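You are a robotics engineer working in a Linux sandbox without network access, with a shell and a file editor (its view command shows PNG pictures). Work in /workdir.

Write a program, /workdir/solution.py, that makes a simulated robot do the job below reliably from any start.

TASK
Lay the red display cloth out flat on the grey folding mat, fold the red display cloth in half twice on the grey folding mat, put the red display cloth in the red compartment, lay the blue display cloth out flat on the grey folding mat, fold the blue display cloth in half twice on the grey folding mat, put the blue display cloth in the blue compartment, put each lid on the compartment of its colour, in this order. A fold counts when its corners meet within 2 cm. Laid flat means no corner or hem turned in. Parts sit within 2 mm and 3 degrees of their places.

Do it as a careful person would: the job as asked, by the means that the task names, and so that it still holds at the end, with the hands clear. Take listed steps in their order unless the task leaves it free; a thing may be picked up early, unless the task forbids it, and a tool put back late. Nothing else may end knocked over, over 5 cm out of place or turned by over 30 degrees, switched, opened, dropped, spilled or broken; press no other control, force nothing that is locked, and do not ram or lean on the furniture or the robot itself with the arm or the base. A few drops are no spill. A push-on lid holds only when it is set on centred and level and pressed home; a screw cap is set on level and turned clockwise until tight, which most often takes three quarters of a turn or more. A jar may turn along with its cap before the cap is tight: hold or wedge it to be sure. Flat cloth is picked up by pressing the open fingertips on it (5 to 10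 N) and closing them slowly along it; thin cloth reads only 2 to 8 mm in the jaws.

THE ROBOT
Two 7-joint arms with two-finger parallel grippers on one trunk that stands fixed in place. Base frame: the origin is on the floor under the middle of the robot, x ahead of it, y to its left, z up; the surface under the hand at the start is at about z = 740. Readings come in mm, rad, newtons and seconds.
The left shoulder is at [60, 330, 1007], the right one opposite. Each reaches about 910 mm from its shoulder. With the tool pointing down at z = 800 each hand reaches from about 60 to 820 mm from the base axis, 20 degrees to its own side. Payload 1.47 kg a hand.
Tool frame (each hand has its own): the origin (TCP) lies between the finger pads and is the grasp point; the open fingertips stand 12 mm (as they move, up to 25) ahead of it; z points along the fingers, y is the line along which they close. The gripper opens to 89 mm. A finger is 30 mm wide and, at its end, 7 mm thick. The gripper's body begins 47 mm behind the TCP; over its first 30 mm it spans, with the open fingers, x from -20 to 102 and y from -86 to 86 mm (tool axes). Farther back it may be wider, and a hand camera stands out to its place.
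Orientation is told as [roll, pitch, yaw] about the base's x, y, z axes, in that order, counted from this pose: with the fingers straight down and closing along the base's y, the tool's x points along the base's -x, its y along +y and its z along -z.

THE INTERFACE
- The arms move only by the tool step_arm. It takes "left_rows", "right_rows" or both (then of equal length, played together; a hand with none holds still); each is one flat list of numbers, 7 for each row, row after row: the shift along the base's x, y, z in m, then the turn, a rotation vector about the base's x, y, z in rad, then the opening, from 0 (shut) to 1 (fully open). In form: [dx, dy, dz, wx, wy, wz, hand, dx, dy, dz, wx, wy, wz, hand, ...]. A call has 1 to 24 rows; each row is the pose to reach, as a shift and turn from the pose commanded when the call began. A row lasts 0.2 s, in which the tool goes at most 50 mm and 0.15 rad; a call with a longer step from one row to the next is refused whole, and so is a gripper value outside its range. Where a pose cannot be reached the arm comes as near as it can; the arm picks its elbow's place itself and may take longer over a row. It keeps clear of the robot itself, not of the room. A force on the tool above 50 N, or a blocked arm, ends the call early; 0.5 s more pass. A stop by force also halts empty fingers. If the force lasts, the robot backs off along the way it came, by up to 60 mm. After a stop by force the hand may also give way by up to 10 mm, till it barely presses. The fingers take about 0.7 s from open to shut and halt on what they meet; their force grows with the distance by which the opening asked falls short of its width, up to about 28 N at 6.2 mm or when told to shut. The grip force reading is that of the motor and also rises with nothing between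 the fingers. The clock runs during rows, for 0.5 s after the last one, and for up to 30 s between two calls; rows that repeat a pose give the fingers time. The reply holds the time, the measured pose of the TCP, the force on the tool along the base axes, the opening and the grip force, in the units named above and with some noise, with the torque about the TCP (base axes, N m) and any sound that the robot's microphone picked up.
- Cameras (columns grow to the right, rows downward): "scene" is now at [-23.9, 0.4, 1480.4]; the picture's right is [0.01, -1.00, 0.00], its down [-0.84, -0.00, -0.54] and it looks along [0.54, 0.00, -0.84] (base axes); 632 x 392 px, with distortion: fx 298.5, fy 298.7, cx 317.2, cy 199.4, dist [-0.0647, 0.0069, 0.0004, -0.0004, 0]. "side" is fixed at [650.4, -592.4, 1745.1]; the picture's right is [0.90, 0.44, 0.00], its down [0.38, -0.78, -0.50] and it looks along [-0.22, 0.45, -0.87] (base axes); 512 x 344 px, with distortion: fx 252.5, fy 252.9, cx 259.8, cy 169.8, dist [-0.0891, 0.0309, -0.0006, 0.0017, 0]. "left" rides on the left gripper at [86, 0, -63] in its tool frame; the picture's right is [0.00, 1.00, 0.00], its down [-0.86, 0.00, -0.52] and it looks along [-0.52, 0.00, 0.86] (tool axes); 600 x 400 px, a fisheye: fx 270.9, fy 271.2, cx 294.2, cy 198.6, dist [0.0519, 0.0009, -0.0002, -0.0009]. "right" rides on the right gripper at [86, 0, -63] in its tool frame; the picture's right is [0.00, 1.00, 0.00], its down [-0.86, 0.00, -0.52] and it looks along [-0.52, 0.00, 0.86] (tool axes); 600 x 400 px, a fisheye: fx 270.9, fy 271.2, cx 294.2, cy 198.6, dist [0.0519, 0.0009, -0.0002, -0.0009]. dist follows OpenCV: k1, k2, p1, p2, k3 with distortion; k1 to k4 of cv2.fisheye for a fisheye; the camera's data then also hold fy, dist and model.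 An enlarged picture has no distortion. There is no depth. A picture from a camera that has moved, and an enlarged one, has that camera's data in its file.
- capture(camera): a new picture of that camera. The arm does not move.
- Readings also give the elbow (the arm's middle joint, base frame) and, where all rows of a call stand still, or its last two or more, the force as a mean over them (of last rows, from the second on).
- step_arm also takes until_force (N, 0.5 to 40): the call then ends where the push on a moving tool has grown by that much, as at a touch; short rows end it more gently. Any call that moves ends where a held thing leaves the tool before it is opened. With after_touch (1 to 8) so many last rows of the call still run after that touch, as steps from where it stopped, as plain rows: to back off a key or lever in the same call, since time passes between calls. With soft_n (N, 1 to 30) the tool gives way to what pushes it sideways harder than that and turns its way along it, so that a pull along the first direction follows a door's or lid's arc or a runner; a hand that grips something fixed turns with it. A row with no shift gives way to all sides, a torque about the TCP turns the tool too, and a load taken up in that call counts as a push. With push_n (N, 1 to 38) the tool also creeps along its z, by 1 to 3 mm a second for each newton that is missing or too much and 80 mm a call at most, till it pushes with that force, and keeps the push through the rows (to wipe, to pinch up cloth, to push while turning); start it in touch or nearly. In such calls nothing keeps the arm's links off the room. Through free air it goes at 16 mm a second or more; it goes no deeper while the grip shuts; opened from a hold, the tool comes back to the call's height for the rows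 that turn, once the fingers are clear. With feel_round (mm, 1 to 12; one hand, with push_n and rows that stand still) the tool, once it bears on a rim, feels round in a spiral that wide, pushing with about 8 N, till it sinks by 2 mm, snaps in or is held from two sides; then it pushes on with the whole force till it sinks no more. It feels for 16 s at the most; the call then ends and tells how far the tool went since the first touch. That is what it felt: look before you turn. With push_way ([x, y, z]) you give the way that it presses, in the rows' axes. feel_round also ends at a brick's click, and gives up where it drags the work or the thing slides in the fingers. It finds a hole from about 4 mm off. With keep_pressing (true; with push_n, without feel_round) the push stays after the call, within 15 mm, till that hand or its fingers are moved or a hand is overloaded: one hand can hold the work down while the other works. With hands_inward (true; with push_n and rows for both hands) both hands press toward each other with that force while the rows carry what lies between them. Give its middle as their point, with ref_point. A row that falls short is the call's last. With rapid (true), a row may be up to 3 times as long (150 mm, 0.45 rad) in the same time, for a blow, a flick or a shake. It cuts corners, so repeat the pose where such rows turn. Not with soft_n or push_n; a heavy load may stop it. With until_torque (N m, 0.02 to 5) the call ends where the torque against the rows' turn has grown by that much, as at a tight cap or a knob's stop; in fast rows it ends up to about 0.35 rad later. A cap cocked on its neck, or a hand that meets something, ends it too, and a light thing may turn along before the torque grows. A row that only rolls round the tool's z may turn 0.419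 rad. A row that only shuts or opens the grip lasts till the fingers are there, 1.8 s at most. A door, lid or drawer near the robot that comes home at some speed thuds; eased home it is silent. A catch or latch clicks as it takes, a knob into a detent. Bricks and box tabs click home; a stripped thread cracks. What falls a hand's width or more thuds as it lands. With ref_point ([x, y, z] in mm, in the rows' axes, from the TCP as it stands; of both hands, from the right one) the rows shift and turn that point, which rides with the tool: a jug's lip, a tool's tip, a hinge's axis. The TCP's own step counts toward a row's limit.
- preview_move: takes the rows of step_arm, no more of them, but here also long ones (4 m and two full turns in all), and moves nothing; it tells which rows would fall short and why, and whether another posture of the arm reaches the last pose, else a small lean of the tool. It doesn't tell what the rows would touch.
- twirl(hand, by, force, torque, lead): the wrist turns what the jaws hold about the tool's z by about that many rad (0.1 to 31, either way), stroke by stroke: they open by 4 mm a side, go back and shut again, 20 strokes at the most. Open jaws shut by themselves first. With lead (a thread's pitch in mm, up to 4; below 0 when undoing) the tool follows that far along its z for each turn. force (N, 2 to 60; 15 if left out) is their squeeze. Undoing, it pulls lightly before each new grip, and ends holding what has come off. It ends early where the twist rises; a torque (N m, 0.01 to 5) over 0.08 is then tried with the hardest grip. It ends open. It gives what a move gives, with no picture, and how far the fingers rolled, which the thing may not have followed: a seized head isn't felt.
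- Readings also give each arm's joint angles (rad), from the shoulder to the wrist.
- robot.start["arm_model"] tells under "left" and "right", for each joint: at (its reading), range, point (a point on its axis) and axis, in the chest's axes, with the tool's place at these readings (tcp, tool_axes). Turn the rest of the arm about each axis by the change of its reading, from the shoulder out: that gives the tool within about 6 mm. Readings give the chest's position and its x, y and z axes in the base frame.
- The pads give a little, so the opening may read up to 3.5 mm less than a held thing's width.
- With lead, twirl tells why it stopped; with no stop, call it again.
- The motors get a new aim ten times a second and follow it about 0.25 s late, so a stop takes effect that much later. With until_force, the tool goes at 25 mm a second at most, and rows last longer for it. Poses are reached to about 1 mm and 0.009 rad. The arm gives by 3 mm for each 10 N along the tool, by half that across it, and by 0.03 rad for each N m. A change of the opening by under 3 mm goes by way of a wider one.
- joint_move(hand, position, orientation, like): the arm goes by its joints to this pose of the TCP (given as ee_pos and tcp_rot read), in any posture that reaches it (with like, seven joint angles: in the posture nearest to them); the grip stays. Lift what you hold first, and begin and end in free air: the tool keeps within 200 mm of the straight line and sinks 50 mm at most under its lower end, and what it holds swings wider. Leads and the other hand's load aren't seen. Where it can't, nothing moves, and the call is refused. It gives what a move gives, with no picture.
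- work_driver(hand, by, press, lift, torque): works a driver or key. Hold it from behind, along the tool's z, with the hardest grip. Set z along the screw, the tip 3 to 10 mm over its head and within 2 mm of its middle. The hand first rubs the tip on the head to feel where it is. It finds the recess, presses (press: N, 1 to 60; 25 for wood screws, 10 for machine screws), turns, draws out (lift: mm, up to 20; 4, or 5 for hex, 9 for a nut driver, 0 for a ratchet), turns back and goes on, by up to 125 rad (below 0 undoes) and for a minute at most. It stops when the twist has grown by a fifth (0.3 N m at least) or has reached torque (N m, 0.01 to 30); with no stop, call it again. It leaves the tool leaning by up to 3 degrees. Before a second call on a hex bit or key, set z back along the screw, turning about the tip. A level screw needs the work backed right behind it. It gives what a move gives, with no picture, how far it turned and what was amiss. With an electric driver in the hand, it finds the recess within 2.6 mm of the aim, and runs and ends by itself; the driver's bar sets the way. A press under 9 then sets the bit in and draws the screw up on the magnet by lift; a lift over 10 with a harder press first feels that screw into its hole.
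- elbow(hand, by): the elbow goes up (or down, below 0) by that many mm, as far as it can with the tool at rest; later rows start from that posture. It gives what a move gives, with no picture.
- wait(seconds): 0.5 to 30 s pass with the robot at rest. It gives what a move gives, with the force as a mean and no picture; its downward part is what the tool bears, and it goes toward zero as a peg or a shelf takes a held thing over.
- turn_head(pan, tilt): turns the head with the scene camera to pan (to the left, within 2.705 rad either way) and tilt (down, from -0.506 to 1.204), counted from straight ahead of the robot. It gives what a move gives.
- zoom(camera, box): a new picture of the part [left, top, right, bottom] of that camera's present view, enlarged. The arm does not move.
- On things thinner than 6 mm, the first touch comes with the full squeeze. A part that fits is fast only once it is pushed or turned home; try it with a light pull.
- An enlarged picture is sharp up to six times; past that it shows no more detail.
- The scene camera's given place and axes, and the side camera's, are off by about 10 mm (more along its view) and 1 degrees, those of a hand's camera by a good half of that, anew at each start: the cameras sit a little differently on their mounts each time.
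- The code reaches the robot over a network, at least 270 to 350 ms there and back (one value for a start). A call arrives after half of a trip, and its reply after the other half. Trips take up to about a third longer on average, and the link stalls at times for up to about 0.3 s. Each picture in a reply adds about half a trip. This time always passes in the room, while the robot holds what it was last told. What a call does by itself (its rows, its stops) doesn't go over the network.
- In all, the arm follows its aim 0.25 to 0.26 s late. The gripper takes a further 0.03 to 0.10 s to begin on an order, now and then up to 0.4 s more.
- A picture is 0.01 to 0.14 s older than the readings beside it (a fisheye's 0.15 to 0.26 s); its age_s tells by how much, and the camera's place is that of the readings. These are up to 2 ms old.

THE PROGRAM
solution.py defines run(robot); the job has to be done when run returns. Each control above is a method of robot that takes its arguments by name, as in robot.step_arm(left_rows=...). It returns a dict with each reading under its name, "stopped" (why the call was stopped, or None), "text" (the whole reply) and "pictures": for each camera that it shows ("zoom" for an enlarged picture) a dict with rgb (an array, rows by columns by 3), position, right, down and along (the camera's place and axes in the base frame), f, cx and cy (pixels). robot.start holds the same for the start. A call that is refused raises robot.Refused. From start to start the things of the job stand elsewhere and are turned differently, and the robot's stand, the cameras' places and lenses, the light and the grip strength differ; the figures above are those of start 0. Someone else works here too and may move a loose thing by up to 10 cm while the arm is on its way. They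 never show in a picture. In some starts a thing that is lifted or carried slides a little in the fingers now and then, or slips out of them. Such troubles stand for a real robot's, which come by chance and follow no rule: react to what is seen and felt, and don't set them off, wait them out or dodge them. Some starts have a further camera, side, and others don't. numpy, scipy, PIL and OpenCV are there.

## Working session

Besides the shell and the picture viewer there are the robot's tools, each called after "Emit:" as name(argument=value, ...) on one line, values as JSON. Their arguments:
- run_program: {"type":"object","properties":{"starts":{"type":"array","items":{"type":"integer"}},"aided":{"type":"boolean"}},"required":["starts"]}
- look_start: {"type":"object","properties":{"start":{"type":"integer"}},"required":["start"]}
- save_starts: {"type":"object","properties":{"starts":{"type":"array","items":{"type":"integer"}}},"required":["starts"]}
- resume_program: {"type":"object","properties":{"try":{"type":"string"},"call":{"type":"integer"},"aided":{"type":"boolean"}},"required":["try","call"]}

Start 0 reads:
time_s: 0.0
left_ee_pos: [391.9, 246.5, 1093.0]
left_tcp_rot: [0.0, 0.0, 0.0]
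left_ft_force: [-0.7, -0.2, -0.1]
left_ft_torque: [0.02, 0.01, 0.0]
left_grip_width: 88.8
left_grasp_force: 0.0
left_joint angles: [1.045, -0.576, -0.572, 2.105, -0.3, 1.539, -2.581]
left_elbow: [24.8, 452.1, 1277.1]
right_ee_pos: [382.2, -85.1, 1073.9]
right_tcp_rot: [0.0, 0.0, 0.0]
right_ft_force: [0.7, -0.4, -0.6]
right_ft_torque: [-0.02, -0.01, 0.01]
right_grip_width: 88.8
right_grasp_force: 0.1
right_joint angles: [0.801, -0.255, -0.131, 1.997, -0.033, 1.396, -2.461]
right_elbow: [47.5, -353.8, 1303.0]
chest position: [0.1, -0.0, 1007.0]
chest axes: [[1.0, 0.0, 0.0], [0.0, 1.0, 0.0], [0.0, 0.0, 1.0]]
head pan, tilt: [0.005, 0.997]
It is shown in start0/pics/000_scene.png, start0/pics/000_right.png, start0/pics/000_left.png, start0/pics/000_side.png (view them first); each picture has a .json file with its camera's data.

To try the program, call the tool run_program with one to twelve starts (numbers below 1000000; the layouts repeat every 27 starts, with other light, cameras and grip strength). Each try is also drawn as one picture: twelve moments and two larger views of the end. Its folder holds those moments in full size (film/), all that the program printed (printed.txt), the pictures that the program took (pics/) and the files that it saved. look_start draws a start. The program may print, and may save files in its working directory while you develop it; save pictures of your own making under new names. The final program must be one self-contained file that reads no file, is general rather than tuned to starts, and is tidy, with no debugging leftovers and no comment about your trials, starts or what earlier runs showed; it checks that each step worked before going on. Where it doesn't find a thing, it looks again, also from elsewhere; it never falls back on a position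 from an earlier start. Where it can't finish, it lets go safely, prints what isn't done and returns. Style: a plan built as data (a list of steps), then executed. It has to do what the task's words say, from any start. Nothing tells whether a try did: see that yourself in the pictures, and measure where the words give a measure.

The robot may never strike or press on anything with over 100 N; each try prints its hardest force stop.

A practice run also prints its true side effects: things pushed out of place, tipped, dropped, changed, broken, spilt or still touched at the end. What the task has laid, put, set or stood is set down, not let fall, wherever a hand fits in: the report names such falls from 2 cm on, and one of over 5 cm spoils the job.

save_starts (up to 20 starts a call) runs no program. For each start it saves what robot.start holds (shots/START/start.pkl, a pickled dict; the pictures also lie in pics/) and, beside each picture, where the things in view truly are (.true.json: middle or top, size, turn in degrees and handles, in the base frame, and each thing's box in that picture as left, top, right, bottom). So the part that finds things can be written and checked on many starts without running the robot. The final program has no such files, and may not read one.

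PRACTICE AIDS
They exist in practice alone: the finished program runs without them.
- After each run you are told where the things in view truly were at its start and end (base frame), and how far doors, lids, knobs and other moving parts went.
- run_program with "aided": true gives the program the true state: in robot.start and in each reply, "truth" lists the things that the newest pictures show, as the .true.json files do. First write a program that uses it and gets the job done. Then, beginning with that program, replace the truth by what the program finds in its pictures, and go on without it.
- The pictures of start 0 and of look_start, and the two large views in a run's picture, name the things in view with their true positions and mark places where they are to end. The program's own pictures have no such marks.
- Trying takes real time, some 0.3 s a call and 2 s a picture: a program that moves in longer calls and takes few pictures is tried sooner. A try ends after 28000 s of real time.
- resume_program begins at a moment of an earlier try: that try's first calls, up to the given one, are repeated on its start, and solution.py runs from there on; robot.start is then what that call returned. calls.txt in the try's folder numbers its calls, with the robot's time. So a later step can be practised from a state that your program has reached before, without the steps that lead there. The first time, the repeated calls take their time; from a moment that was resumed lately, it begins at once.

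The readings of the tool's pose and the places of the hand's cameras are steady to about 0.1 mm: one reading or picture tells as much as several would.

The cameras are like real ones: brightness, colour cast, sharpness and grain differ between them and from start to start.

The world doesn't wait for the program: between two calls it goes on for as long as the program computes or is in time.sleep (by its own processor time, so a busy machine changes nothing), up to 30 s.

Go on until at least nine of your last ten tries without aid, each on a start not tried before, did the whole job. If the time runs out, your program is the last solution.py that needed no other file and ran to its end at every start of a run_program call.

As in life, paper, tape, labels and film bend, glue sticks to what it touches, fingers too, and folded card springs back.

```bash
cd /workdir && ls -laR . | head -50 && cat start0/pics/*.json && nproc && free -g && python3 -c "import cv2,scipy,numpy;print(cv2.__version__,scipy.__version__,numpy.__version__)"
```

```text
.:
total 16
drwxr-xr-x  4 agent agent 4096 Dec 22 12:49 .
drwxr-xr-x 22 root  root  4096 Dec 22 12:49 ..
drwxr-xr-x  2 agent agent 4096 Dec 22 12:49 pics
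drwxr-xr-x  3 agent agent 4096 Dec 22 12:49 start0

./pics:
total 8
drwxr-xr-x 2 agent agent 4096 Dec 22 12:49 .
drwxr-xr-x 4 agent agent 4096 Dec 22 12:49 ..

./start0:
total 12
drwxr-xr-x 3 agent agent 4096 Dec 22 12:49 .
drwxr-xr-x 4 agent agent 4096 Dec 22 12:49 ..
drwxr-xr-x 2 agent agent 4096 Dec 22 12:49 pics

./start0/pics:
total 1228
drwxr-xr-x 2 agent agent   4096 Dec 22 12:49 .
drwxr-xr-x 3 agent agent   4096 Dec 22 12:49 ..
-rw-r--r-- 1 agent agent    269 Jan  1  1970 000_left.json
-rw-r--r-- 1 agent agent 317301 Jan  1  1970 000_left.png
-rw-r--r-- 1 agent agent    270 Jan  1  1970 000_right.json
-rw-r--r-- 1 agent agent 300810 Jan  1  1970 000_right.png
-rw-r--r-- 1 agent agent    267 Jan  1  1970 000_scene.json
-rw-r--r-- 1 agent agent 338396 Jan  1  1970 000_scene.png
-rw-r--r-- 1 agent agent    272 Jan  1  1970 000_side.json
-rw-r--r-- 1 agent agent 266471 Jan  1  1970 000_side.png
{"position": [304.3, 246.2, 1157.4], "right": [-0.0009, 1.0, -0.0007], "down": [0.8566, 0.001, 0.516], "along": [0.516, -0.0002, -0.8566], "f": 270.9, "cx": 294.2, "cy": 198.6, "fy": 271.2, "dist": [0.0519, 0.0009, -0.0002, -0.0009], "model": "fisheye", "age_s": 0.244}{"position": [295.1, -84.7, 1136.7], "right": [-0.0005, 1.0, -0.001], "down": [0.8564, 0.001, 0.5163], "along": [0.5163, -0.0006, -0.8564], "f": 270.9, "cx": 294.2, "cy": 198.6, "fy": 271.2, "dist": [0.0519, 0.0009, -0.0002, -0.0009], "model": "fisheye", "age_s": 0.199}{"position": [-23.9, 0.4, 1480.4], "right": [0.0056, -1.0, 0.0], "down": [-0.8397, -0.0047, -0.543], "along": [0.543, 0.003, -0.8397], "f": 298.5, "cx": 317.2, "cy": 199.4, "fy": 298.7, "dist": [-0.0647, 0.0069, 0.0004, -0.0004, 0], "model": "radial", "age_s": 0.113}{"position": [650.4, -592.4, 1745.1], "right": [0.899, 0.438, 0.0], "down": [0.3793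, -0.7785, -0.5001], "along": [-0.2191, 0.4496, -0.866], "f": 252.5, "cx": 259.8, "cy": 169.8, "fy": 252.9, "dist": [-0.0891, 0.0309, -0.0006, 0.0017, 0], "model": "radial", "age_s": 0.127}2
               total        used        free      shared  buff/cache   available
Mem:               3           0           3           0           0           3
Swap:              0           0           0
4.12.0 1.16.1 2.3.5
```

View /workdir/start0/pics/000_scene.png

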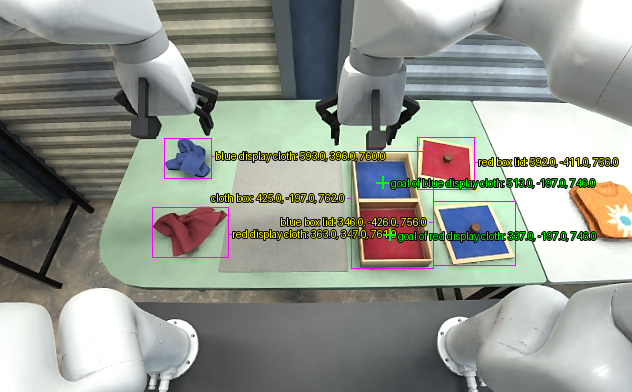

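View /workdir/start0/pics/000_right.png

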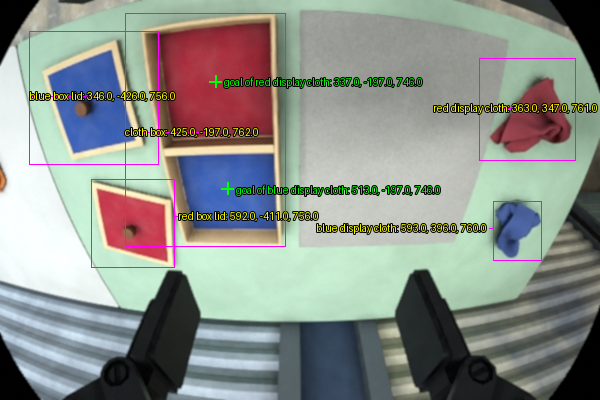

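View /workdir/start0/pics/000_left.png

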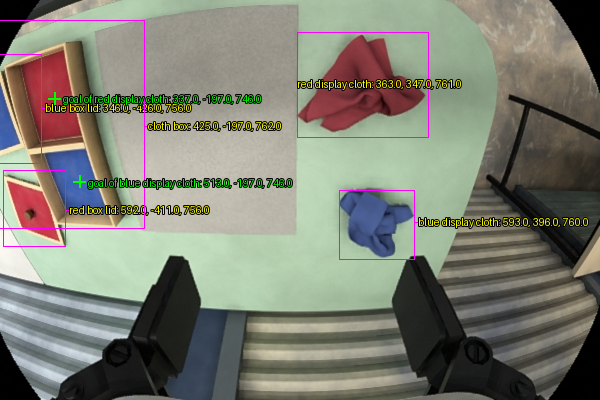

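View /workdir/start0/pics/000_side.png

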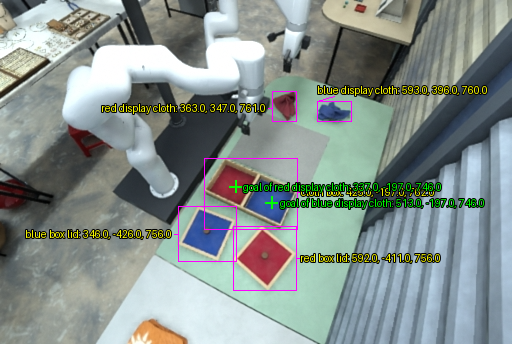

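Emit:
save_starts(starts=[0,1,2,3,4,5,6,7,8,9,10,11,12,13,14,15,16,17,18,19])

```text
shots/0: start.pkl, pics/000_scene.true.json, pics/000_right.true.json, pics/000_left.true.json, pics/000_side.true.json
shots/1: start.pkl, pics/000_scene.true.json, pics/000_right.true.json, pics/000_left.true.json, pics/000_side.true.json
shots/2: start.pkl, pics/000_scene.true.json, pics/000_right.true.json, pics/000_left.true.json, pics/000_side.true.json
shots/3: start.pkl, pics/000_scene.true.json, pics/000_right.true.json, pics/000_left.true.json, pics/000_side.true.json
shots/4: start.pkl, pics/000_scene.true.json, pics/000_right.true.json, pics/000_left.true.json, pics/000_side.true.json
shots/5: start.pkl, pics/000_scene.true.json, pics/000_right.true.json, pics/000_left.true.json, pics/000_side.true.json
shots/6: start.pkl, pics/000_scene.true.json, pics/000_right.true.json, pics/000_left.true.json, pics/000_side.true.json
shots/7: start.pkl, pics/000_scene.true.json, pics/000_right.true.json, pics/000_left.true.json, pics/000_side.true.json
shots/8: start.pkl, pics/000_scene.true.json, pics/000_right.true.json, pics/000_left.true.json, pics/000_side.true.json
shots/9: start.pkl, pics/000_scene.true.json, pics/000_right.true.json, pics/000_left.true.json, pics/000_side.true.json
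shots/10: start.pkl, pics/000_scene.true.json, pics/000_right.true.json, pics/000_left.true.json, pics/000_side.true.json
shots/11: start.pkl, pics/000_scene.true.json, pics/000_right.true.json, pics/000_left.true.json, pics/000_side.true.json
shots/12: start.pkl, pics/000_scene.true.json, pics/000_right.true.json, pics/000_left.true.json, pics/000_side.true.json
shots/13: start.pkl, pics/000_scene.true.json, pics/000_right.true.json, pics/000_left.true.json, pics/000_side.true.json
shots/14: start.pkl, pics/000_scene.true.json, pics/000_right.true.json, pics/000_left.true.json, pics/000_side.true.json
shots/15: start.pkl, pics/000_scene.true.json, pics/000_right.true.json, pics/000_left.true.json, pics/000_side.true.json
shots/16: start.pkl, pics/000_scene.true.json, pics/000_right.true.json, pics/000_left.true.json, pics/000_side.true.json
shots/17: start.pkl, pics/000_scene.true.json, pics/000_right.true.json, pics/000_left.true.json, pics/000_side.true.json
shots/18: start.pkl, pics/000_scene.true.json, pics/000_right.true.json, pics/000_left.true.json, pics/000_side.true.json
shots/19: start.pkl, pics/000_scene.true.json, pics/000_right.true.json, pics/000_left.true.json, pics/000_side.true.json
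```

```bash
cd /workdir && ls shots/0 shots/0/pics && cat shots/0/pics/000_scene.true.json; echo; python3 -c "
import pickle
d=pickle.load(open('shots/0/start.pkl','rb'))
for k,v in d.items():
    if k=='pictures':
        for c,p in v.items(): print(c,{a:(b if a!='rgb' else b.shape) for a,b in p.items()})
    else: print(k,v)
"; pip list 2>/dev/null; which gcc g++ cc clang
```

```text
shots/0:
pics
start.pkl

shots/0/pics:
000_left.json
000_left.png
000_left.true.json
000_right.json
000_right.png
000_right.true.json
000_scene.json
000_scene.png
000_scene.true.json
000_side.json
000_side.png
000_side.true.json
{"time_s": 0.0, "things": [{"name": "red display cloth", "centre": [363.0, 347.0, 761.0], "corners": [[281.0, 377.0, 742.0], [406.0, 251.0, 743.0], [430.0, 311.0, 747.0], [360.0, 446.0, 762.0]], "top_z": 806.0, "own_corners": [[402.0, 351.0, 743.0], [421.0, 288.0, 744.0], [406.0, 251.0, 743.0], [281.0, 377.0, 742.0]], "lies_open": 0.24, "box": [152, 207, 228, 257]}, {"name": "grey folding mat", "top": [440.0, 86.0, 742.0], "size": [330.0, 400.0], "yaw": -90.0}, {"name": "red compartment", "top": [337.0, -197.0, 746.0], "size": [164.0, 164.0], "yaw": -90.0}, {"name": "blue display cloth", "centre": [593.0, 396.0, 760.0], "corners": [[538.0, 342.0, 752.0], [622.0, 350.0, 767.0], [686.0, 464.0, 745.0], [584.0, 476.0, 759.0]], "top_z": 800.0, "own_corners": [[571.0, 419.0, 741.0], [584.0, 476.0, 759.0], [686.0, 464.0, 745.0], [531.0, 369.0, 760.0]], "lies_open": 0.22, "box": [164, 138, 211, 178]}, {"name": "blue compartment", "top": [513.0, -197.0, 746.0], "size": [164.0, 164.0], "yaw": -90.0}, {"name": "red box lid", "centre": [592.0, -411.0, 756.0], "size": [173.0, 173.0, 32.0], "yaw": 166.0, "tilt": 0, "foot_top_z": [740.0, 772.0], "box": [417, 137, 474, 189]}, {"name":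 "blue box lid", "centre": [346.0, -426.0, 756.0], "size": [173.0, 173.0, 32.0], "yaw": -175.0, "tilt": 0, "foot_top_z": [740.0, 772.0], "box": [433, 201, 515, 265]}, {"name": "cloth box", "centre": [425.0, -197.0, 762.0], "size": [176.0, 352.0, 44.0], "yaw": -90.0, "tilt": 0, "foot_top_z": [740.0, 784.0], "box": [351, 151, 433, 268]}]}
stopped None
text time_s: 0.0
left_ee_pos: [391.9, 246.5, 1093.0]
left_tcp_rot: [0.0, 0.0, 0.0]
left_ft_force: [-0.7, -0.2, -0.1]
left_ft_torque: [0.02, 0.01, 0.0]
left_grip_width: 88.8
left_grasp_force: 0.0
left_joint angles: [1.045, -0.576, -0.572, 2.105, -0.3, 1.539, -2.581]
left_elbow: [24.8, 452.1, 1277.1]
right_ee_pos: [382.2, -85.1, 1073.9]
right_tcp_rot: [0.0, 0.0, 0.0]
right_ft_force: [0.7, -0.4, -0.6]
right_ft_torque: [-0.02, -0.01, 0.01]
right_grip_width: 88.8
right_grasp_force: 0.1
right_joint angles: [0.801, -0.255, -0.131, 1.997, -0.033, 1.396, -2.461]
right_elbow: [47.5, -353.8, 1303.0]
chest position: [0.1, -0.0, 1007.0]
chest axes: [[1.0, 0.0, 0.0], [0.0, 1.0, 0.0], [0.0, 0.0, 1.0]]
head pan, tilt: [0.005, 0.997]
time_s 0.0
left_ee_pos [391.9, 246.5, 1093.0]
left_tcp_rot [0.0, 0.0, 0.0]
left_ft_force [-0.7, -0.2, -0.1]
left_ft_torque [0.02, 0.01, 0.0]
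left_grip_width 88.8
left_grasp_force 0.0
left_joint angles [1.045, -0.576, -0.572, 2.105, -0.3, 1.539, -2.581]
left_elbow [24.8, 452.1, 1277.1]
right_ee_pos [382.2, -85.1, 1073.9]
right_tcp_rot [0.0, 0.0, 0.0]
right_ft_force [0.7, -0.4, -0.6]
right_ft_torque [-0.02, -0.01, 0.01]
right_grip_width 88.8
right_grasp_force 0.1
right_joint angles [0.801, -0.255, -0.131, 1.997, -0.033, 1.396, -2.461]
right_elbow [47.5, -353.8, 1303.0]
chest position [0.1, -0.0, 1007.0]
chest axes [[1.0, 0.0, 0.0], [0.0, 1.0, 0.0], [0.0, 0.0, 1.0]]
head pan, tilt [0.005, 0.997]
scene {'position': array([-2.3900e+01,  4.0000e-01,  1.4804e+03]), 'right': array([ 0.0056, -1.    ,  0.    ]), 'down': array([-0.8397, -0.0047, -0.543 ]), 'along': array([ 0.543 ,  0.003 , -0.8397]), 'f': 298.5, 'cx': 317.2, 'cy': 199.4, 'fy': 298.7, 'dist': array([-0.0647,  0.0069,  0.0004, -0.0004,  0.    ]), 'model': 'radial', 'age_s': 0.113, 'rgb': (392, 632, 3)}
right {'position': array([ 295.1,  -84.7, 1136.7]), 'right': array([-5.e-04,  1.e+00, -1.e-03]), 'down': array([0.8564, 0.001 , 0.5163]), 'along': array([ 5.163e-01, -6.000e-04, -8.564e-01]), 'f': 270.9, 'cx': 294.2, 'cy': 198.6, 'fy': 271.2, 'dist': array([ 0.0519,  0.0009, -0.0002, -0.0009]), 'model': 'fisheye', 'age_s': 0.199, 'rgb': (400, 600, 3)}
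left {'position': array([ 304.3,  246.2, 1157.4]), 'right': array([-9.e-04,  1.e+00, -7.e-04]), 'down': array([0.8566, 0.001 , 0.516 ]), 'along': array([ 5.160e-01, -2.000e-04, -8.566e-01]), 'f': 270.9, 'cx': 294.2, 'cy': 198.6, 'fy': 271.2, 'dist': array([ 0.0519,  0.0009, -0.0002, -0.0009]), 'model': 'fisheye', 'age_s': 0.244, 'rgb': (400, 600, 3)}
side {'position': array([ 650.4, -592.4, 1745.1]), 'right': array([0.899, 0.438, 0.   ]), 'down': array([ 0.3793, -0.7785, -0.5001]), 'along': array([-0.2191,  0.4496, -0.866 ]), 'f': 252.5, 'cx': 259.8, 'cy': 169.8, 'fy': 252.9, 'dist': array([-0.0891,  0.0309, -0.0006,  0.0017,  0.    ]), 'model': 'radial', 'age_s': 0.127, 'rgb': (344, 512, 3)}
arm_model {'left': {'at': [1.04598, -0.57631, -0.57299, 2.10417, -0.30002, 1.53886, -2.58169], 'range': [[-3.05433, 3.05433], [-2.02458, 2.05949], [-3.05433, 3.05433], [-0.05236, 3.15905], [-3.05433, 3.05433], [-1.65806, 3.10669], [-3.05433, 3.05433]], 'point': [[60.0, 330.0, 0.0], [60.0, 330.0, 0.0], [-20.0, 468.2, 245.7], [23.2, 450.4, 269.7], [327.4, 286.8, 332.8], [327.4, 286.8, 332.8], [391.8, 246.4, 235.8]], 'axis': [[0.0, 0.0, -1.0], [0.8654, 0.5011, 0.0], [0.2731, -0.4716, -0.8385], [0.4993, 0.8145, -0.2955], [-0.8469, 0.5308, 0.032], [0.5311, 0.8473, -0.0001], [0.0001, 0.0001, 1.0]], 'slides': [False, False, False, False, False, False, False], 'tcp': [391.8, 246.4, 86.0], 'tool_axes': [[-1.0, 0.0, 0.0001], [0.0, 1.0, -0.0001], [-0.0001, -0.0001, -1.0]]}, 'right': {'at': [0.80128, -0.25429, -0.13125, 1.99683, -0.03368, 1.39696, -2.46126], 'range': [[-3.05433, 3.05433], [-2.02458, 2.05949], [-3.05433, 3.05433], [-0.05236, 3.15905], [-3.05433, 3.05433], [-1.65806, 3.10669], [-3.05433, 3.05433]], 'point': [[60.0, -330.0, 0.0], [60.0, -330.0, 0.0], [8.7, -382.9, 283.6], [48.7, -351.5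, 296.7], [323.1, -133.0, 313.8], [323.1, -133.0, 313.8], [382.2, -85.2, 216.8]], 'axis': [[0.0, 0.0, 1.0], [-0.7183, 0.6957, 0.0], [-0.175, -0.1807, 0.9678], [-0.624, 0.7808, 0.0329], [0.7659, 0.6193, -0.1728], [-0.6288, 0.7776, -0.0002], [0.0002, -0.0001, -1.0]], 'slides': [False, False, False, False, False, False, False], 'tcp': [382.2, -85.2, 67.0], 'tool_axes': [[-1.0, 0.0002, -0.0002], [0.0002, 1.0, -0.0001], [0.0002, -0.0001, -1.0]]}}which: no gcc in (/usr/local/sbin:/usr/local/bin:/usr/sbin:/usr/bin:/sbin:/bin)
which: no g++ in (/usr/local/sbin:/usr/local/bin:/usr/sbin:/usr/bin:/sbin:/bin)
which: no cc in (/usr/local/sbin:/usr/local/bin:/usr/sbin:/usr/bin:/sbin:/bin)
which: no clang in (/usr/local/sbin:/usr/local/bin:/usr/sbin:/usr/bin:/sbin:/bin)
```

Emit:
save_starts(starts=[20,21,22,23,24,25,26,27,28,29,30,31,32,33,34,35,36,37,38,39])

```text
shots/20: start.pkl, pics/000_scene.true.json, pics/000_right.true.json, pics/000_left.true.json, pics/000_side.true.json
shots/21: start.pkl, pics/000_scene.true.json, pics/000_right.true.json, pics/000_left.true.json, pics/000_side.true.json
shots/22: start.pkl, pics/000_scene.true.json, pics/000_right.true.json, pics/000_left.true.json, pics/000_side.true.json
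shots/23: start.pkl, pics/000_scene.true.json, pics/000_right.true.json, pics/000_left.true.json, pics/000_side.true.json
shots/24: start.pkl, pics/000_scene.true.json, pics/000_right.true.json, pics/000_left.true.json, pics/000_side.true.json
shots/25: start.pkl, pics/000_scene.true.json, pics/000_right.true.json, pics/000_left.true.json, pics/000_side.true.json
shots/26: start.pkl, pics/000_scene.true.json, pics/000_right.true.json, pics/000_left.true.json, pics/000_side.true.json
shots/27: start.pkl, pics/000_scene.true.json, pics/000_right.true.json, pics/000_left.true.json, pics/000_side.true.json
shots/28: start.pkl, pics/000_scene.true.json, pics/000_right.true.json, pics/000_left.true.json, pics/000_side.true.json
shots/29: start.pkl, pics/000_scene.true.json, pics/000_right.true.json, pics/000_left.true.json, pics/000_side.true.json
shots/30: start.pkl, pics/000_scene.true.json, pics/000_right.true.json, pics/000_left.true.json, pics/000_side.true.json
shots/31: start.pkl, pics/000_scene.true.json, pics/000_right.true.json, pics/000_left.true.json, pics/000_side.true.json
shots/32: start.pkl, pics/000_scene.true.json, pics/000_right.true.json, pics/000_left.true.json, pics/000_side.true.json
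shots/33: start.pkl, pics/000_scene.true.json, pics/000_right.true.json, pics/000_left.true.json, pics/000_side.true.json
shots/34: start.pkl, pics/000_scene.true.json, pics/000_right.true.json, pics/000_left.true.json, pics/000_side.true.json
shots/35: start.pkl, pics/000_scene.true.json, pics/000_right.true.json, pics/000_left.true.json, pics/000_side.true.json
shots/36: start.pkl, pics/000_scene.true.json, pics/000_right.true.json, pics/000_left.true.json, pics/000_side.true.json
shots/37: start.pkl, pics/000_scene.true.json, pics/000_right.true.json, pics/000_left.true.json, pics/000_side.true.json
shots/38: start.pkl, pics/000_scene.true.json, pics/000_right.true.json, pics/000_left.true.json, pics/000_side.true.json
shots/39: start.pkl, pics/000_scene.true.json, pics/000_right.true.json, pics/000_left.true.json, pics/000_side.true.json
```

```bash
cd /workdir && python3 -c "
import pkgutil,sys
print(sys.version)
print([m.name for m in pkgutil.iter_modules() if 'site-packages' in str(m.module_finder) or 'dist-packages' in str(m.module_finder)])"
cat > dump.py <<'E'
import json,glob,pickle,sys
for s in range(20):
    T={}
    for f in glob.glob(f'shots/{s}/pics/*.true.json'):
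        for t in json.load(open(f))['things']: T[t['name']]=t
    d=pickle.load(open(f'shots/{s}/start.pkl','rb'))
    print(s,d['left_ee_pos'],d['right_ee_pos'],d['head pan, tilt'],d['chest position'],list(d['pictures']))
    for n in sorted(T):
        t=T[n]; print('   ',n,t.get('centre',t.get('top')),t.get('size'),t.get('yaw'),t.get('lies_open',''),t.get('top_z',''),t.get('foot_top_z',''))
E
python3 dump.py
```

```text
3.13.15 (main, Aug  5 2026, 12:25:43) [GCC 15.3.0]
['OpenGL', 'PIL', 'absl', 'etils', 'fsspec', 'glfw', 'importlib_resources', 'mujoco', 'numpy', 'scipy', 'typing_extensions', 'zipp']
0 [391.9, 246.5, 1093.0] [382.2, -85.1, 1073.9] [0.005, 0.997] [0.1, -0.0, 1007.0] ['scene', 'right', 'left', 'side']
    blue box lid [346.0, -426.0, 756.0] [173.0, 173.0, 32.0] -175.0   [740.0, 772.0]
    blue compartment [513.0, -197.0, 746.0] [164.0, 164.0] -90.0   
    blue display cloth [593.0, 396.0, 760.0] None None 0.22 800.0 
    cloth box [425.0, -197.0, 762.0] [176.0, 352.0, 44.0] -90.0   [740.0, 784.0]
    grey folding mat [440.0, 86.0, 742.0] [330.0, 400.0] -90.0   
    red box lid [592.0, -411.0, 756.0] [173.0, 173.0, 32.0] 166.0   [740.0, 772.0]
    red compartment [337.0, -197.0, 746.0] [164.0, 164.0] -90.0   
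    red display cloth [363.0, 347.0, 761.0] None None 0.24 806.0 
1 [457.1, 72.2, 1004.2] [567.7, -306.0, 1012.7] [-0.241, 0.962] [-0.0, -0.0, 1007.1] ['scene', 'right', 'left', 'side']
    blue box lid [403.0, -572.0, 756.0] [173.0, 173.0, 32.0] -116.0   [740.0, 772.0]
    blue compartment [563.0, -347.0, 746.0] [164.0, 164.0] -90.0   
    blue display cloth [625.0, 241.0, 758.0] None None 0.27 792.0 
    cloth box [475.0, -347.0, 762.0] [176.0, 352.0, 44.0] -90.0   [740.0, 784.0]
    grey folding mat [490.0, -64.0, 742.0] [330.0, 400.0] -90.0   
    red box lid [632.0, -575.0, 756.0] [173.0, 173.0, 32.0] 83.0   [740.0, 772.0]
    red compartment [387.0, -347.0, 746.0] [164.0, 164.0] -90.0   
    red display cloth [380.0, 241.0, 761.0] None None 0.2 798.0 
2 [404.3, 225.7, 1044.8] [441.6, -138.5, 1016.4] [0.0, 0.857] [0.0, -0.1, 1007.0] ['scene', 'right', 'left', 'side']
    blue box lid [568.0, -455.0, 756.0] [173.0, 173.0, 32.0] -102.0   [740.0, 772.0]
    blue compartment [713.0, -197.0, 746.0] [164.0, 164.0] -90.0   
    blue display cloth [784.0, 397.0, 758.0] None None 0.31 796.0 
    cloth box [625.0, -197.0, 762.0] [176.0, 352.0, 44.0] -90.0   [740.0, 784.0]
    grey folding mat [640.0, 86.0, 742.0] [330.0, 400.0] -90.0   
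    red box lid [824.0, -422.0, 756.0] [173.0, 173.0, 32.0] -76.0   [740.0, 772.0]
    red compartment [537.0, -197.0, 746.0] [164.0, 164.0] -90.0   
    red display cloth [585.0, 423.0, 760.0] None None 0.21 801.0 
3 [368.1, 133.2, 1073.3] [463.8, -173.7, 1057.5] [-0.113, 0.859] [-0.2, -0.0, 1007.0] ['scene', 'right', 'left', 'side']
    blue box lid [535.0, -494.0, 756.0] [173.0, 173.0, 32.0] -101.0   [740.0, 772.0]
    blue compartment [713.0, -247.0, 746.0] [164.0, 164.0] -90.0   
    blue display cloth [762.0, 299.0, 765.0] None None 0.17 818.0 
    cloth box [625.0, -247.0, 762.0] [176.0, 352.0, 44.0] -90.0   [740.0, 784.0]
    grey folding mat [640.0, 36.0, 742.0] [330.0, 400.0] -90.0   
    red box lid [779.0, -524.0, 756.0] [173.0, 173.0, 32.0] -88.0   [740.0, 772.0]
    red compartment [537.0, -247.0, 746.0] [164.0, 164.0] -90.0   
    red display cloth [576.0, 318.0, 758.0] None None 0.32 798.0 
4 [479.4, 278.0, 1010.4] [377.6, -103.2, 1070.9] [-0.073, 0.97] [-0.2, -0.1, 1007.0] ['scene', 'right', 'left', 'side']
    blue box lid [378.0, -419.0, 756.0] [173.0, 173.0, 32.0] -90.0   [740.0, 772.0]
    blue compartment [563.0, -197.0, 746.0] [164.0, 164.0] -90.0   
    blue display cloth [621.0, 428.0, 761.0] None None 0.22 806.0 
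    cloth box [475.0, -197.0, 762.0] [176.0, 352.0, 44.0] -90.0   [740.0, 784.0]
    grey folding mat [490.0, 86.0, 742.0] [330.0, 400.0] -90.0   
    red box lid [598.0, -419.0, 756.0] [173.0, 173.0, 32.0] 156.0   [740.0, 772.0]
    red compartment [387.0, -197.0, 746.0] [164.0, 164.0] -90.0   
    red display cloth [428.0, 343.0, 761.0] None None 0.24 801.0 
5 [441.1, 139.9, 1009.8] [399.8, -233.4, 1050.2] [-0.213, 0.948] [-0.1, -0.1, 1007.1] ['scene', 'right', 'left', 'side']
    blue box lid [466.0, -611.0, 756.0] [173.0, 173.0, 32.0] 5.0   [740.0, 772.0]
    blue compartment [563.0, -347.0, 746.0] [164.0, 164.0] -90.0   
    blue display cloth [595.0, 196.0, 758.0] None None 0.28 789.0 
    cloth box [475.0, -347.0, 762.0] [176.0, 352.0, 44.0] -90.0   [740.0, 784.0]
    grey folding mat [490.0, -64.0, 742.0] [330.0, 400.0] -90.0   
    red box lid [762.0, -580.0, 756.0] [173.0, 173.0, 32.0] -136.0   [740.0, 772.0]
    red compartment [387.0, -347.0, 746.0] [164.0, 164.0] -90.0   
    red display cloth [469.0, 235.0, 756.0] None None 0.25 788.0 
6 [424.1, 185.2, 1080.6] [427.4, -177.8, 1030.9] [-0.077, 0.89] [0.1, 0.0, 1007.0] ['scene', 'right', 'left', 'side']
    blue box lid [488.0, -485.0, 756.0] [173.0, 173.0, 32.0] -117.0   [740.0, 772.0]
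    blue compartment [663.0, -247.0, 746.0] [164.0, 164.0] -90.0   
    blue display cloth [655.0, 340.0, 757.0] None None 0.26 795.0 
    cloth box [575.0, -247.0, 762.0] [176.0, 352.0, 44.0] -90.0   [740.0, 784.0]
    grey folding mat [590.0, 36.0, 742.0] [330.0, 400.0] -90.0   
    red box lid [741.0, -482.0, 756.0] [173.0, 173.0, 32.0] 63.0   [740.0, 772.0]
    red compartment [487.0, -247.0, 746.0] [164.0, 164.0] -90.0   
    red display cloth [502.0, 316.0, 763.0] None None 0.17 821.0 
7 [415.1, 204.8, 1058.7] [343.3, -613.1, 1066.3] [-0.204, 0.92] [-0.0, 0.2, 1007.2] ['scene', 'right', 'left', 'side']
    blue box lid [522.0, -520.0, 756.0] [173.0, 173.0, 32.0] -79.0   [740.0, 772.0]
    blue compartment [663.0, -297.0, 746.0] [164.0, 164.0] -90.0   
    blue display cloth [695.0, 297.0, 760.0] None None 0.28 801.0 
    grey folding mat [590.0, -14.0, 742.0] [330.0, 400.0] -90.0   
    red box lid [759.0, -505.0, 756.0] [173.0, 173.0, 32.0] -95.0   [740.0, 772.0]
    red compartment [487.0, -297.0, 746.0] [164.0, 164.0] -90.0   
    red display cloth [454.0, 285.0, 757.0] None None 0.28 795.0 
8 [485.9, 222.3, 987.0] [427.0, -178.7, 1074.5] [-0.056, 0.909] [0.1, 0.2, 1007.2] ['scene', 'right', 'left', 'side']
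    blue box lid [564.0, -531.0, 756.0] [173.0, 173.0, 32.0] 160.0   [740.0, 772.0]
    blue compartment [613.0, -297.0, 746.0] [164.0, 164.0] -90.0   
    blue display cloth [668.0, 295.0, 758.0] None None 0.24 803.0 
    cloth box [525.0, -297.0, 762.0] [176.0, 352.0, 44.0] -90.0   [740.0, 784.0]
    grey folding mat [540.0, -14.0, 742.0] [330.0, 400.0] -90.0   
    red box lid [806.0, -534.0, 756.0] [173.0, 173.0, 32.0] -162.0   [740.0, 772.0]
    red compartment [437.0, -297.0, 746.0] [164.0, 164.0] -90.0   
    red display cloth [420.0, 334.0, 761.0] None None 0.19 807.0 
9 [459.8, 200.8, 1012.8] [415.9, -203.1, 1093.0] [-0.222, 0.969] [0.1, -0.0, 1006.9] ['scene', 'right', 'left', 'side']
    blue box lid [406.0, -557.0, 756.0] [173.0, 173.0, 32.0] -89.0   [740.0, 772.0]
    blue compartment [563.0, -297.0, 746.0] [164.0, 164.0] -90.0   
    blue display cloth [643.0, 305.0, 761.0] None None 0.22 804.0 
    cloth box [475.0, -297.0, 762.0] [176.0, 352.0, 44.0] -90.0   [740.0, 784.0]
    grey folding mat [490.0, -14.0, 742.0] [330.0, 400.0] -90.0   
    red box lid [639.0, -571.0, 756.0] [173.0, 173.0, 32.0] -20.0   [740.0, 772.0]
    red compartment [387.0, -297.0, 746.0] [164.0, 164.0] -90.0   
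    red display cloth [417.0, 254.0, 755.0] None None 0.34 789.0 
10 [417.9, 198.7, 1076.2] [429.4, -173.0, 1078.8] [-0.117, 0.852] [-0.0, -0.0, 1006.8] ['scene', 'right', 'left', 'side']
    blue box lid [559.0, -431.0, 756.0] [173.0, 173.0, 32.0] -129.0   [740.0, 772.0]
    blue compartment [713.0, -197.0, 746.0] [164.0, 164.0] -90.0   
    blue display cloth [738.0, 389.0, 758.0] None None 0.22 799.0 
    cloth box [625.0, -197.0, 762.0] [176.0, 352.0, 44.0] -90.0   [740.0, 784.0]
    grey folding mat [640.0, 86.0, 742.0] [330.0, 400.0] -90.0   
    red box lid [790.0, -476.0, 756.0] [173.0, 173.0, 32.0] 94.0   [740.0, 772.0]
    red compartment [537.0, -197.0, 746.0] [164.0, 164.0] -90.0   
    red display cloth [549.0, 368.0, 761.0] None None 0.24 801.0 
11 [457.4, 294.6, 1058.3] [440.9, -140.7, 1005.1] [-0.007, 0.855] [0.1, -0.1, 1007.1] ['scene', 'right', 'left', 'side']
    blue box lid [564.0, -412.0, 756.0] [173.0, 173.0, 32.0] -86.0   [740.0, 772.0]
    blue compartment [713.0, -197.0, 746.0] [164.0, 164.0] -90.0   
    blue display cloth [735.0, 377.0, 758.0] None None 0.23 791.0 
    cloth box [625.0, -197.0, 762.0] [176.0, 352.0, 44.0] -90.0   [740.0, 784.0]
    grey folding mat [640.0, 86.0, 742.0] [330.0, 400.0] -90.0   
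    red box lid [813.0, -427.0, 756.0] [173.0, 173.0, 32.0] 150.0   [740.0, 772.0]
    red compartment [537.0, -197.0, 746.0] [164.0, 164.0] -90.0   
    red display cloth [579.0, 381.0, 758.0] None None 0.28 794.0 
12 [437.6, 150.3, 1062.4] [423.2, -187.4, 1041.4] [-0.211, 0.915] [0.1, -0.0, 1007.0] ['scene', 'right', 'left', 'side']
    blue box lid [469.0, -505.0, 756.0] [173.0, 173.0, 32.0] -87.0   [740.0, 772.0]
    blue compartment [613.0, -297.0, 746.0] [164.0, 164.0] -90.0   
    blue display cloth [613.0, 294.0, 760.0] None None 0.23 795.0 
    cloth box [525.0, -297.0, 762.0] [176.0, 352.0, 44.0] -90.0   [740.0, 784.0]
    grey folding mat [540.0, -14.0, 742.0] [330.0, 400.0] -90.0   
    red box lid [723.0, -538.0, 756.0] [173.0, 173.0, 32.0] -145.0   [740.0, 772.0]
    red compartment [437.0, -297.0, 746.0] [164.0, 164.0] -90.0   
    red display cloth [513.0, 293.0, 756.0] None None 0.28 787.0 
13 [365.3, 284.2, 1093.2] [444.5, -128.9, 1018.5] [-0.056, 1.002] [-0.1, 0.0, 1006.9] ['scene', 'right', 'left', 'side']
    blue box lid [343.0, -453.0, 756.0] [173.0, 173.0, 32.0] -101.0   [740.0, 772.0]
    blue compartment [513.0, -197.0, 746.0] [164.0, 164.0] -90.0   
    blue display cloth [533.0, 361.0, 759.0] None None 0.25 797.0 
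    cloth box [425.0, -197.0, 762.0] [176.0, 352.0, 44.0] -90.0   [740.0, 784.0]
    grey folding mat [440.0, 86.0, 742.0] [330.0, 400.0] -90.0   
    red box lid [587.0, -450.0, 756.0] [173.0, 173.0, 32.0] -159.0   [740.0, 772.0]
    red compartment [337.0, -197.0, 746.0] [164.0, 164.0] -90.0   
    red display cloth [338.0, 441.0, 758.0] None None 0.25 794.0 
14 [450.9, 104.4, 1052.9] [377.5, -267.9, 1093.3] [-0.29, 0.998] [0.1, -0.0, 1007.1] ['scene', 'right', 'left', 'side']
    blue box lid [351.0, -633.0, 756.0] [173.0, 173.0, 32.0] -167.0   [740.0, 772.0]
    blue compartment [513.0, -397.0, 746.0] [164.0, 164.0] -90.0   
    blue display cloth [606.0, 197.0, 759.0] None None 0.22 797.0 
    cloth box [425.0, -397.0, 762.0] [176.0, 352.0, 44.0] -90.0   [740.0, 784.0]
    grey folding mat [440.0, -114.0, 742.0] [330.0, 400.0] -90.0   
    red box lid [589.0, -642.0, 756.0] [173.0, 173.0, 32.0] -169.0   [740.0, 772.0]
    red compartment [337.0, -397.0, 746.0] [164.0, 164.0] -90.0   
    red display cloth [364.0, 158.0, 758.0] None None 0.27 793.0 
15 [460.3, 49.1, 1009.3] [387.5, -252.5, 1088.3] [-0.286, 0.948] [-0.1, -0.1, 1006.9] ['scene', 'right', 'left', 'side']
    blue box lid [428.0, -663.0, 756.0] [173.0, 173.0, 32.0] -87.0   [740.0, 772.0]
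    blue compartment [563.0, -397.0, 746.0] [164.0, 164.0] -90.0   
    blue display cloth [642.0, 162.0, 759.0] None None 0.22 803.0 
    cloth box [475.0, -397.0, 762.0] [176.0, 352.0, 44.0] -90.0   [740.0, 784.0]
    grey folding mat [490.0, -114.0, 742.0] [330.0, 400.0] -90.0   
    red box lid [649.0, -645.0, 756.0] [173.0, 173.0, 32.0] 65.0   [740.0, 772.0]
    red compartment [387.0, -397.0, 746.0] [164.0, 164.0] -90.0   
    red display cloth [397.0, 218.0, 761.0] None None 0.2 806.0 
16 [447.1, 119.3, 1048.4] [316.4, -637.7, 1093.0] [-0.279, 0.906] [-0.0, -0.1, 1007.1] ['scene', 'right', 'left', 'side']
    blue box lid [484.0, -591.0, 756.0] [173.0, 173.0, 32.0] -32.0   [740.0, 772.0]
    blue compartment [663.0, -347.0, 746.0] [164.0, 164.0] -90.0   
    blue display cloth [649.0, 244.0, 758.0] None None 0.26 797.0 
    grey folding mat [590.0, -64.0, 742.0] [330.0, 400.0] -90.0   
    red box lid [779.0, -602.0, 756.0] [173.0, 173.0, 32.0] 19.0   [740.0, 772.0]
    red compartment [487.0, -347.0, 746.0] [164.0, 164.0] -90.0   
    red display cloth [462.0, 241.0, 759.0] None None 0.28 805.0 
17 [425.5, 181.6, 1063.5] [340.0, -616.4, 1093.2] [-0.257, 0.99] [0.1, -0.1, 1007.2] ['scene', 'right', 'left', 'side']
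    blue box lid [399.0, -511.0, 756.0] [173.0, 173.0, 32.0] 92.0   [740.0, 772.0]
    blue compartment [563.0, -297.0, 746.0] [164.0, 164.0] -90.0   
    blue display cloth [639.0, 256.0, 759.0] None None 0.25 795.0 
    grey folding mat [490.0, -14.0, 742.0] [330.0, 400.0] -90.0   
    red box lid [736.0, -549.0, 756.0] [173.0, 173.0, 32.0] 4.0   [740.0, 772.0]
    red compartment [387.0, -297.0, 746.0] [164.0, 164.0] -90.0   
    red display cloth [357.0, 250.0, 757.0] None None 0.37 792.0 
18 [419.1, 196.8, 1026.6] [524.0, -88.8, 983.6] [-0.077, 0.911] [0.1, -0.0, 1006.9] ['scene', 'right', 'left', 'side']
    blue box lid [501.0, -450.0, 756.0] [173.0, 173.0, 32.0] 88.0   [740.0, 772.0]
    blue compartment [613.0, -197.0, 746.0] [164.0, 164.0] -90.0   
    blue display cloth [688.0, 412.0, 762.0] None None 0.24 808.0 
    cloth box [525.0, -197.0, 762.0] [176.0, 352.0, 44.0] -90.0   [740.0, 784.0]
    grey folding mat [540.0, 86.0, 742.0] [330.0, 400.0] -90.0   
    red box lid [737.0, -422.0, 756.0] [173.0, 173.0, 32.0] 176.0   [740.0, 772.0]
    red compartment [437.0, -197.0, 746.0] [164.0, 164.0] -90.0   
    red display cloth [462.0, 351.0, 759.0] None None 0.26 796.0 
19 [462.4, 16.7, 992.0] [270.2, -670.9, 1023.4] [-0.375, 1.04] [-0.0, 0.0, 1006.8] ['scene', 'right', 'left', 'side']
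    blue box lid [318.0, -595.0, 756.0] [173.0, 173.0, 32.0] -95.0   [740.0, 772.0]
    blue compartment [513.0, -397.0, 746.0] [164.0, 164.0] -90.0   
    blue display cloth [625.0, 154.0, 760.0] None None 0.22 819.0 
    cloth box [425.0, -397.0, 762.0] [176.0, 352.0, 44.0] -90.0   [740.0, 784.0]
    grey folding mat [440.0, -114.0, 742.0] [330.0, 400.0] -90.0   
    red box lid [528.0, -625.0, 756.0] [173.0, 173.0, 32.0] -89.0   [740.0, 772.0]
    red compartment [337.0, -397.0, 746.0] [164.0, 164.0] -90.0   
    red display cloth [352.0, 232.0, 758.0] None None 0.22 799.0 
```

```bash
cd /workdir && cat > dump.py <<'E'
import json,glob,pickle,sys,os
for s in range(40):
    T={}
    for f in glob.glob(f'shots/{s}/pics/*.true.json'):
        for t in json.load(open(f))['things']: T[t['name']]=t
    d=pickle.load(open(f'shots/{s}/start.pkl','rb'))
    g=lambda n:[int(v) for v in T[n].get('centre',T[n].get('top'))[:2]] if n in T else None
    print(s,'mat',g('grey folding mat'),'rc',g('red compartment'),'bc',g('blue compartment'),'rlid',g('red box lid'),'blid',g('blue box lid'),'red',g('red display cloth'),'blue',g('blue display cloth'),len(d['pictures']),set(T)-{'grey folding mat','red compartment','blue compartment','red box lid','blue box lid','red display cloth','blue display cloth','cloth box'})
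E
python3 dump.py; python3 -c "import mujoco;print(mujoco.__version__)"
cat > mont.py <<'E'
import pickle,numpy as np,cv2
ims=[]
for s in range(1,13):
    d=pickle.load(open(f'shots/{s}/start.pkl','rb'))
    ims.append(d['pictures']['scene']['rgb'][:,:,::-1])
cv2.imwrite('pics/m.png',np.vstack([np.hstack(ims[i*3:i*3+3]) for i in range(4)]))
E
python3 mont.py
```

```text
0 mat [440, 86] rc [337, -197] bc [513, -197] rlid [592, -411] blid [346, -426] red [363, 347] blue [593, 396] 4 set()
1 mat [490, -64] rc [387, -347] bc [563, -347] rlid [632, -575] blid [403, -572] red [380, 241] blue [625, 241] 4 set()
2 mat [640, 86] rc [537, -197] bc [713, -197] rlid [824, -422] blid [568, -455] red [585, 423] blue [784, 397] 4 set()
3 mat [640, 36] rc [537, -247] bc [713, -247] rlid [779, -524] blid [535, -494] red [576, 318] blue [762, 299] 4 set()
4 mat [490, 86] rc [387, -197] bc [563, -197] rlid [598, -419] blid [378, -419] red [428, 343] blue [621, 428] 4 set()
5 mat [490, -64] rc [387, -347] bc [563, -347] rlid [762, -580] blid [466, -611] red [469, 235] blue [595, 196] 4 set()
6 mat [590, 36] rc [487, -247] bc [663, -247] rlid [741, -482] blid [488, -485] red [502, 316] blue [655, 340] 4 set()
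7 mat [590, -14] rc [487, -297] bc [663, -297] rlid [759, -505] blid [522, -520] red [454, 285] blue [695, 297] 4 set()
8 mat [540, -14] rc [437, -297] bc [613, -297] rlid [806, -534] blid [564, -531] red [420, 334] blue [668, 295] 4 set()
9 mat [490, -14] rc [387, -297] bc [563, -297] rlid [639, -571] blid [406, -557] red [417, 254] blue [643, 305] 4 set()
10 mat [640, 86] rc [537, -197] bc [713, -197] rlid [790, -476] blid [559, -431] red [549, 368] blue [738, 389] 4 set()
11 mat [640, 86] rc [537, -197] bc [713, -197] rlid [813, -427] blid [564, -412] red [579, 381] blue [735, 377] 4 set()
12 mat [540, -14] rc [437, -297] bc [613, -297] rlid [723, -538] blid [469, -505] red [513, 293] blue [613, 294] 4 set()
13 mat [440, 86] rc [337, -197] bc [513, -197] rlid [587, -450] blid [343, -453] red [338, 441] blue [533, 361] 4 set()
14 mat [440, -114] rc [337, -397] bc [513, -397] rlid [589, -642] blid [351, -633] red [364, 158] blue [606, 197] 4 set()
15 mat [490, -114] rc [387, -397] bc [563, -397] rlid [649, -645] blid [428, -663] red [397, 218] blue [642, 162] 4 set()
16 mat [590, -64] rc [487, -347] bc [663, -347] rlid [779, -602] blid [484, -591] red [462, 241] blue [649, 244] 4 set()
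17 mat [490, -14] rc [387, -297] bc [563, -297] rlid [736, -549] blid [399, -511] red [357, 250] blue [639, 256] 4 set()
18 mat [540, 86] rc [437, -197] bc [613, -197] rlid [737, -422] blid [501, -450] red [462, 351] blue [688, 412] 4 set()
19 mat [440, -114] rc [337, -397] bc [513, -397] rlid [528, -625] blid [318, -595] red [352, 232] blue [625, 154] 4 set()
20 mat [490, 36] rc [387, -247] bc [563, -247] rlid [594, -493] blid [388, -455] red [378, 362] blue [604, 343] 4 set()
21 mat [490, 36] rc [387, -247] bc [563, -247] rlid [633, -472] blid [393, -470] red [392, 355] blue [587, 355] 4 set()
22 mat [490, -14] rc [387, -297] bc [563, -297] rlid [694, -547] blid [452, -535] red [437, 264] blue [594, 302] 4 set()
23 mat [590, 36] rc [487, -247] bc [663, -247] rlid [744, -499] blid [492, -483] red [488, 346] blue [718, 358] 4 set()
24 mat [490, -14] rc [387, -297] bc [563, -297] rlid [729, -518] blid [448, -540] red [389, 294] blue [557, 285] 4 set()
25 mat [490, -14] rc [387, -297] bc [563, -297] rlid [684, -525] blid [445, -563] red [433, 261] blue [596, 272] 4 set()
26 mat [540, -14] rc [437, -297] bc [613, -297] rlid [819, -531] blid [471, -551] red [485, 303] blue [688, 247] 4 set()
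27 mat [440, 86] rc [337, -197] bc [513, -197] rlid [592, -411] blid [346, -426] red [363, 348] blue [593, 397] 4 set()
28 mat [490, -64] rc [387, -347] bc [563, -347] rlid [632, -575] blid [403, -572] red [379, 241] blue [625, 241] 4 set()
29 mat [640, 86] rc [537, -197] bc [713, -197] rlid [824, -422] blid [568, -455] red [585, 423] blue [784, 397] 4 set()
30 mat [640, 36] rc [537, -247] bc [713, -247] rlid [779, -524] blid [535, -494] red [576, 318] blue [762, 299] 4 set()
31 mat [490, 86] rc [387, -197] bc [563, -197] rlid [598, -419] blid [378, -419] red [428, 343] blue [621, 428] 4 set()
32 mat [490, -64] rc [387, -347] bc [563, -347] rlid [761, -580] blid [466, -611] red [469, 234] blue [595, 196] 4 set()
33 mat [590, 36] rc [487, -247] bc [663, -247] rlid [741, -482] blid [488, -485] red [502, 316] blue [655, 340] 4 set()
34 mat [590, -14] rc [487, -297] bc [663, -297] rlid [759, -505] blid [522, -520] red [454, 285] blue [695, 297] 4 set()
35 mat [540, -14] rc [437, -297] bc [613, -297] rlid [806, -534] blid [564, -531] red [420, 334] blue [668, 295] 4 set()
36 mat [490, -14] rc [387, -297] bc [563, -297] rlid [639, -571] blid [406, -557] red [417, 254] blue [643, 305] 4 set()
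37 mat [640, 86] rc [537, -197] bc [713, -197] rlid [789, -476] blid [559, -432] red [549, 368] blue [738, 389] 4 set()
38 mat [640, 86] rc [537, -197] bc [713, -197] rlid [812, -427] blid [563, -413] red [580, 381] blue [735, 377] 4 set()
39 mat [540, -14] rc [437, -297] bc [613, -297] rlid [723, -538] blid [469, -505] red [513, 293] blue [613, 294] 4 set()
3.10.0
```

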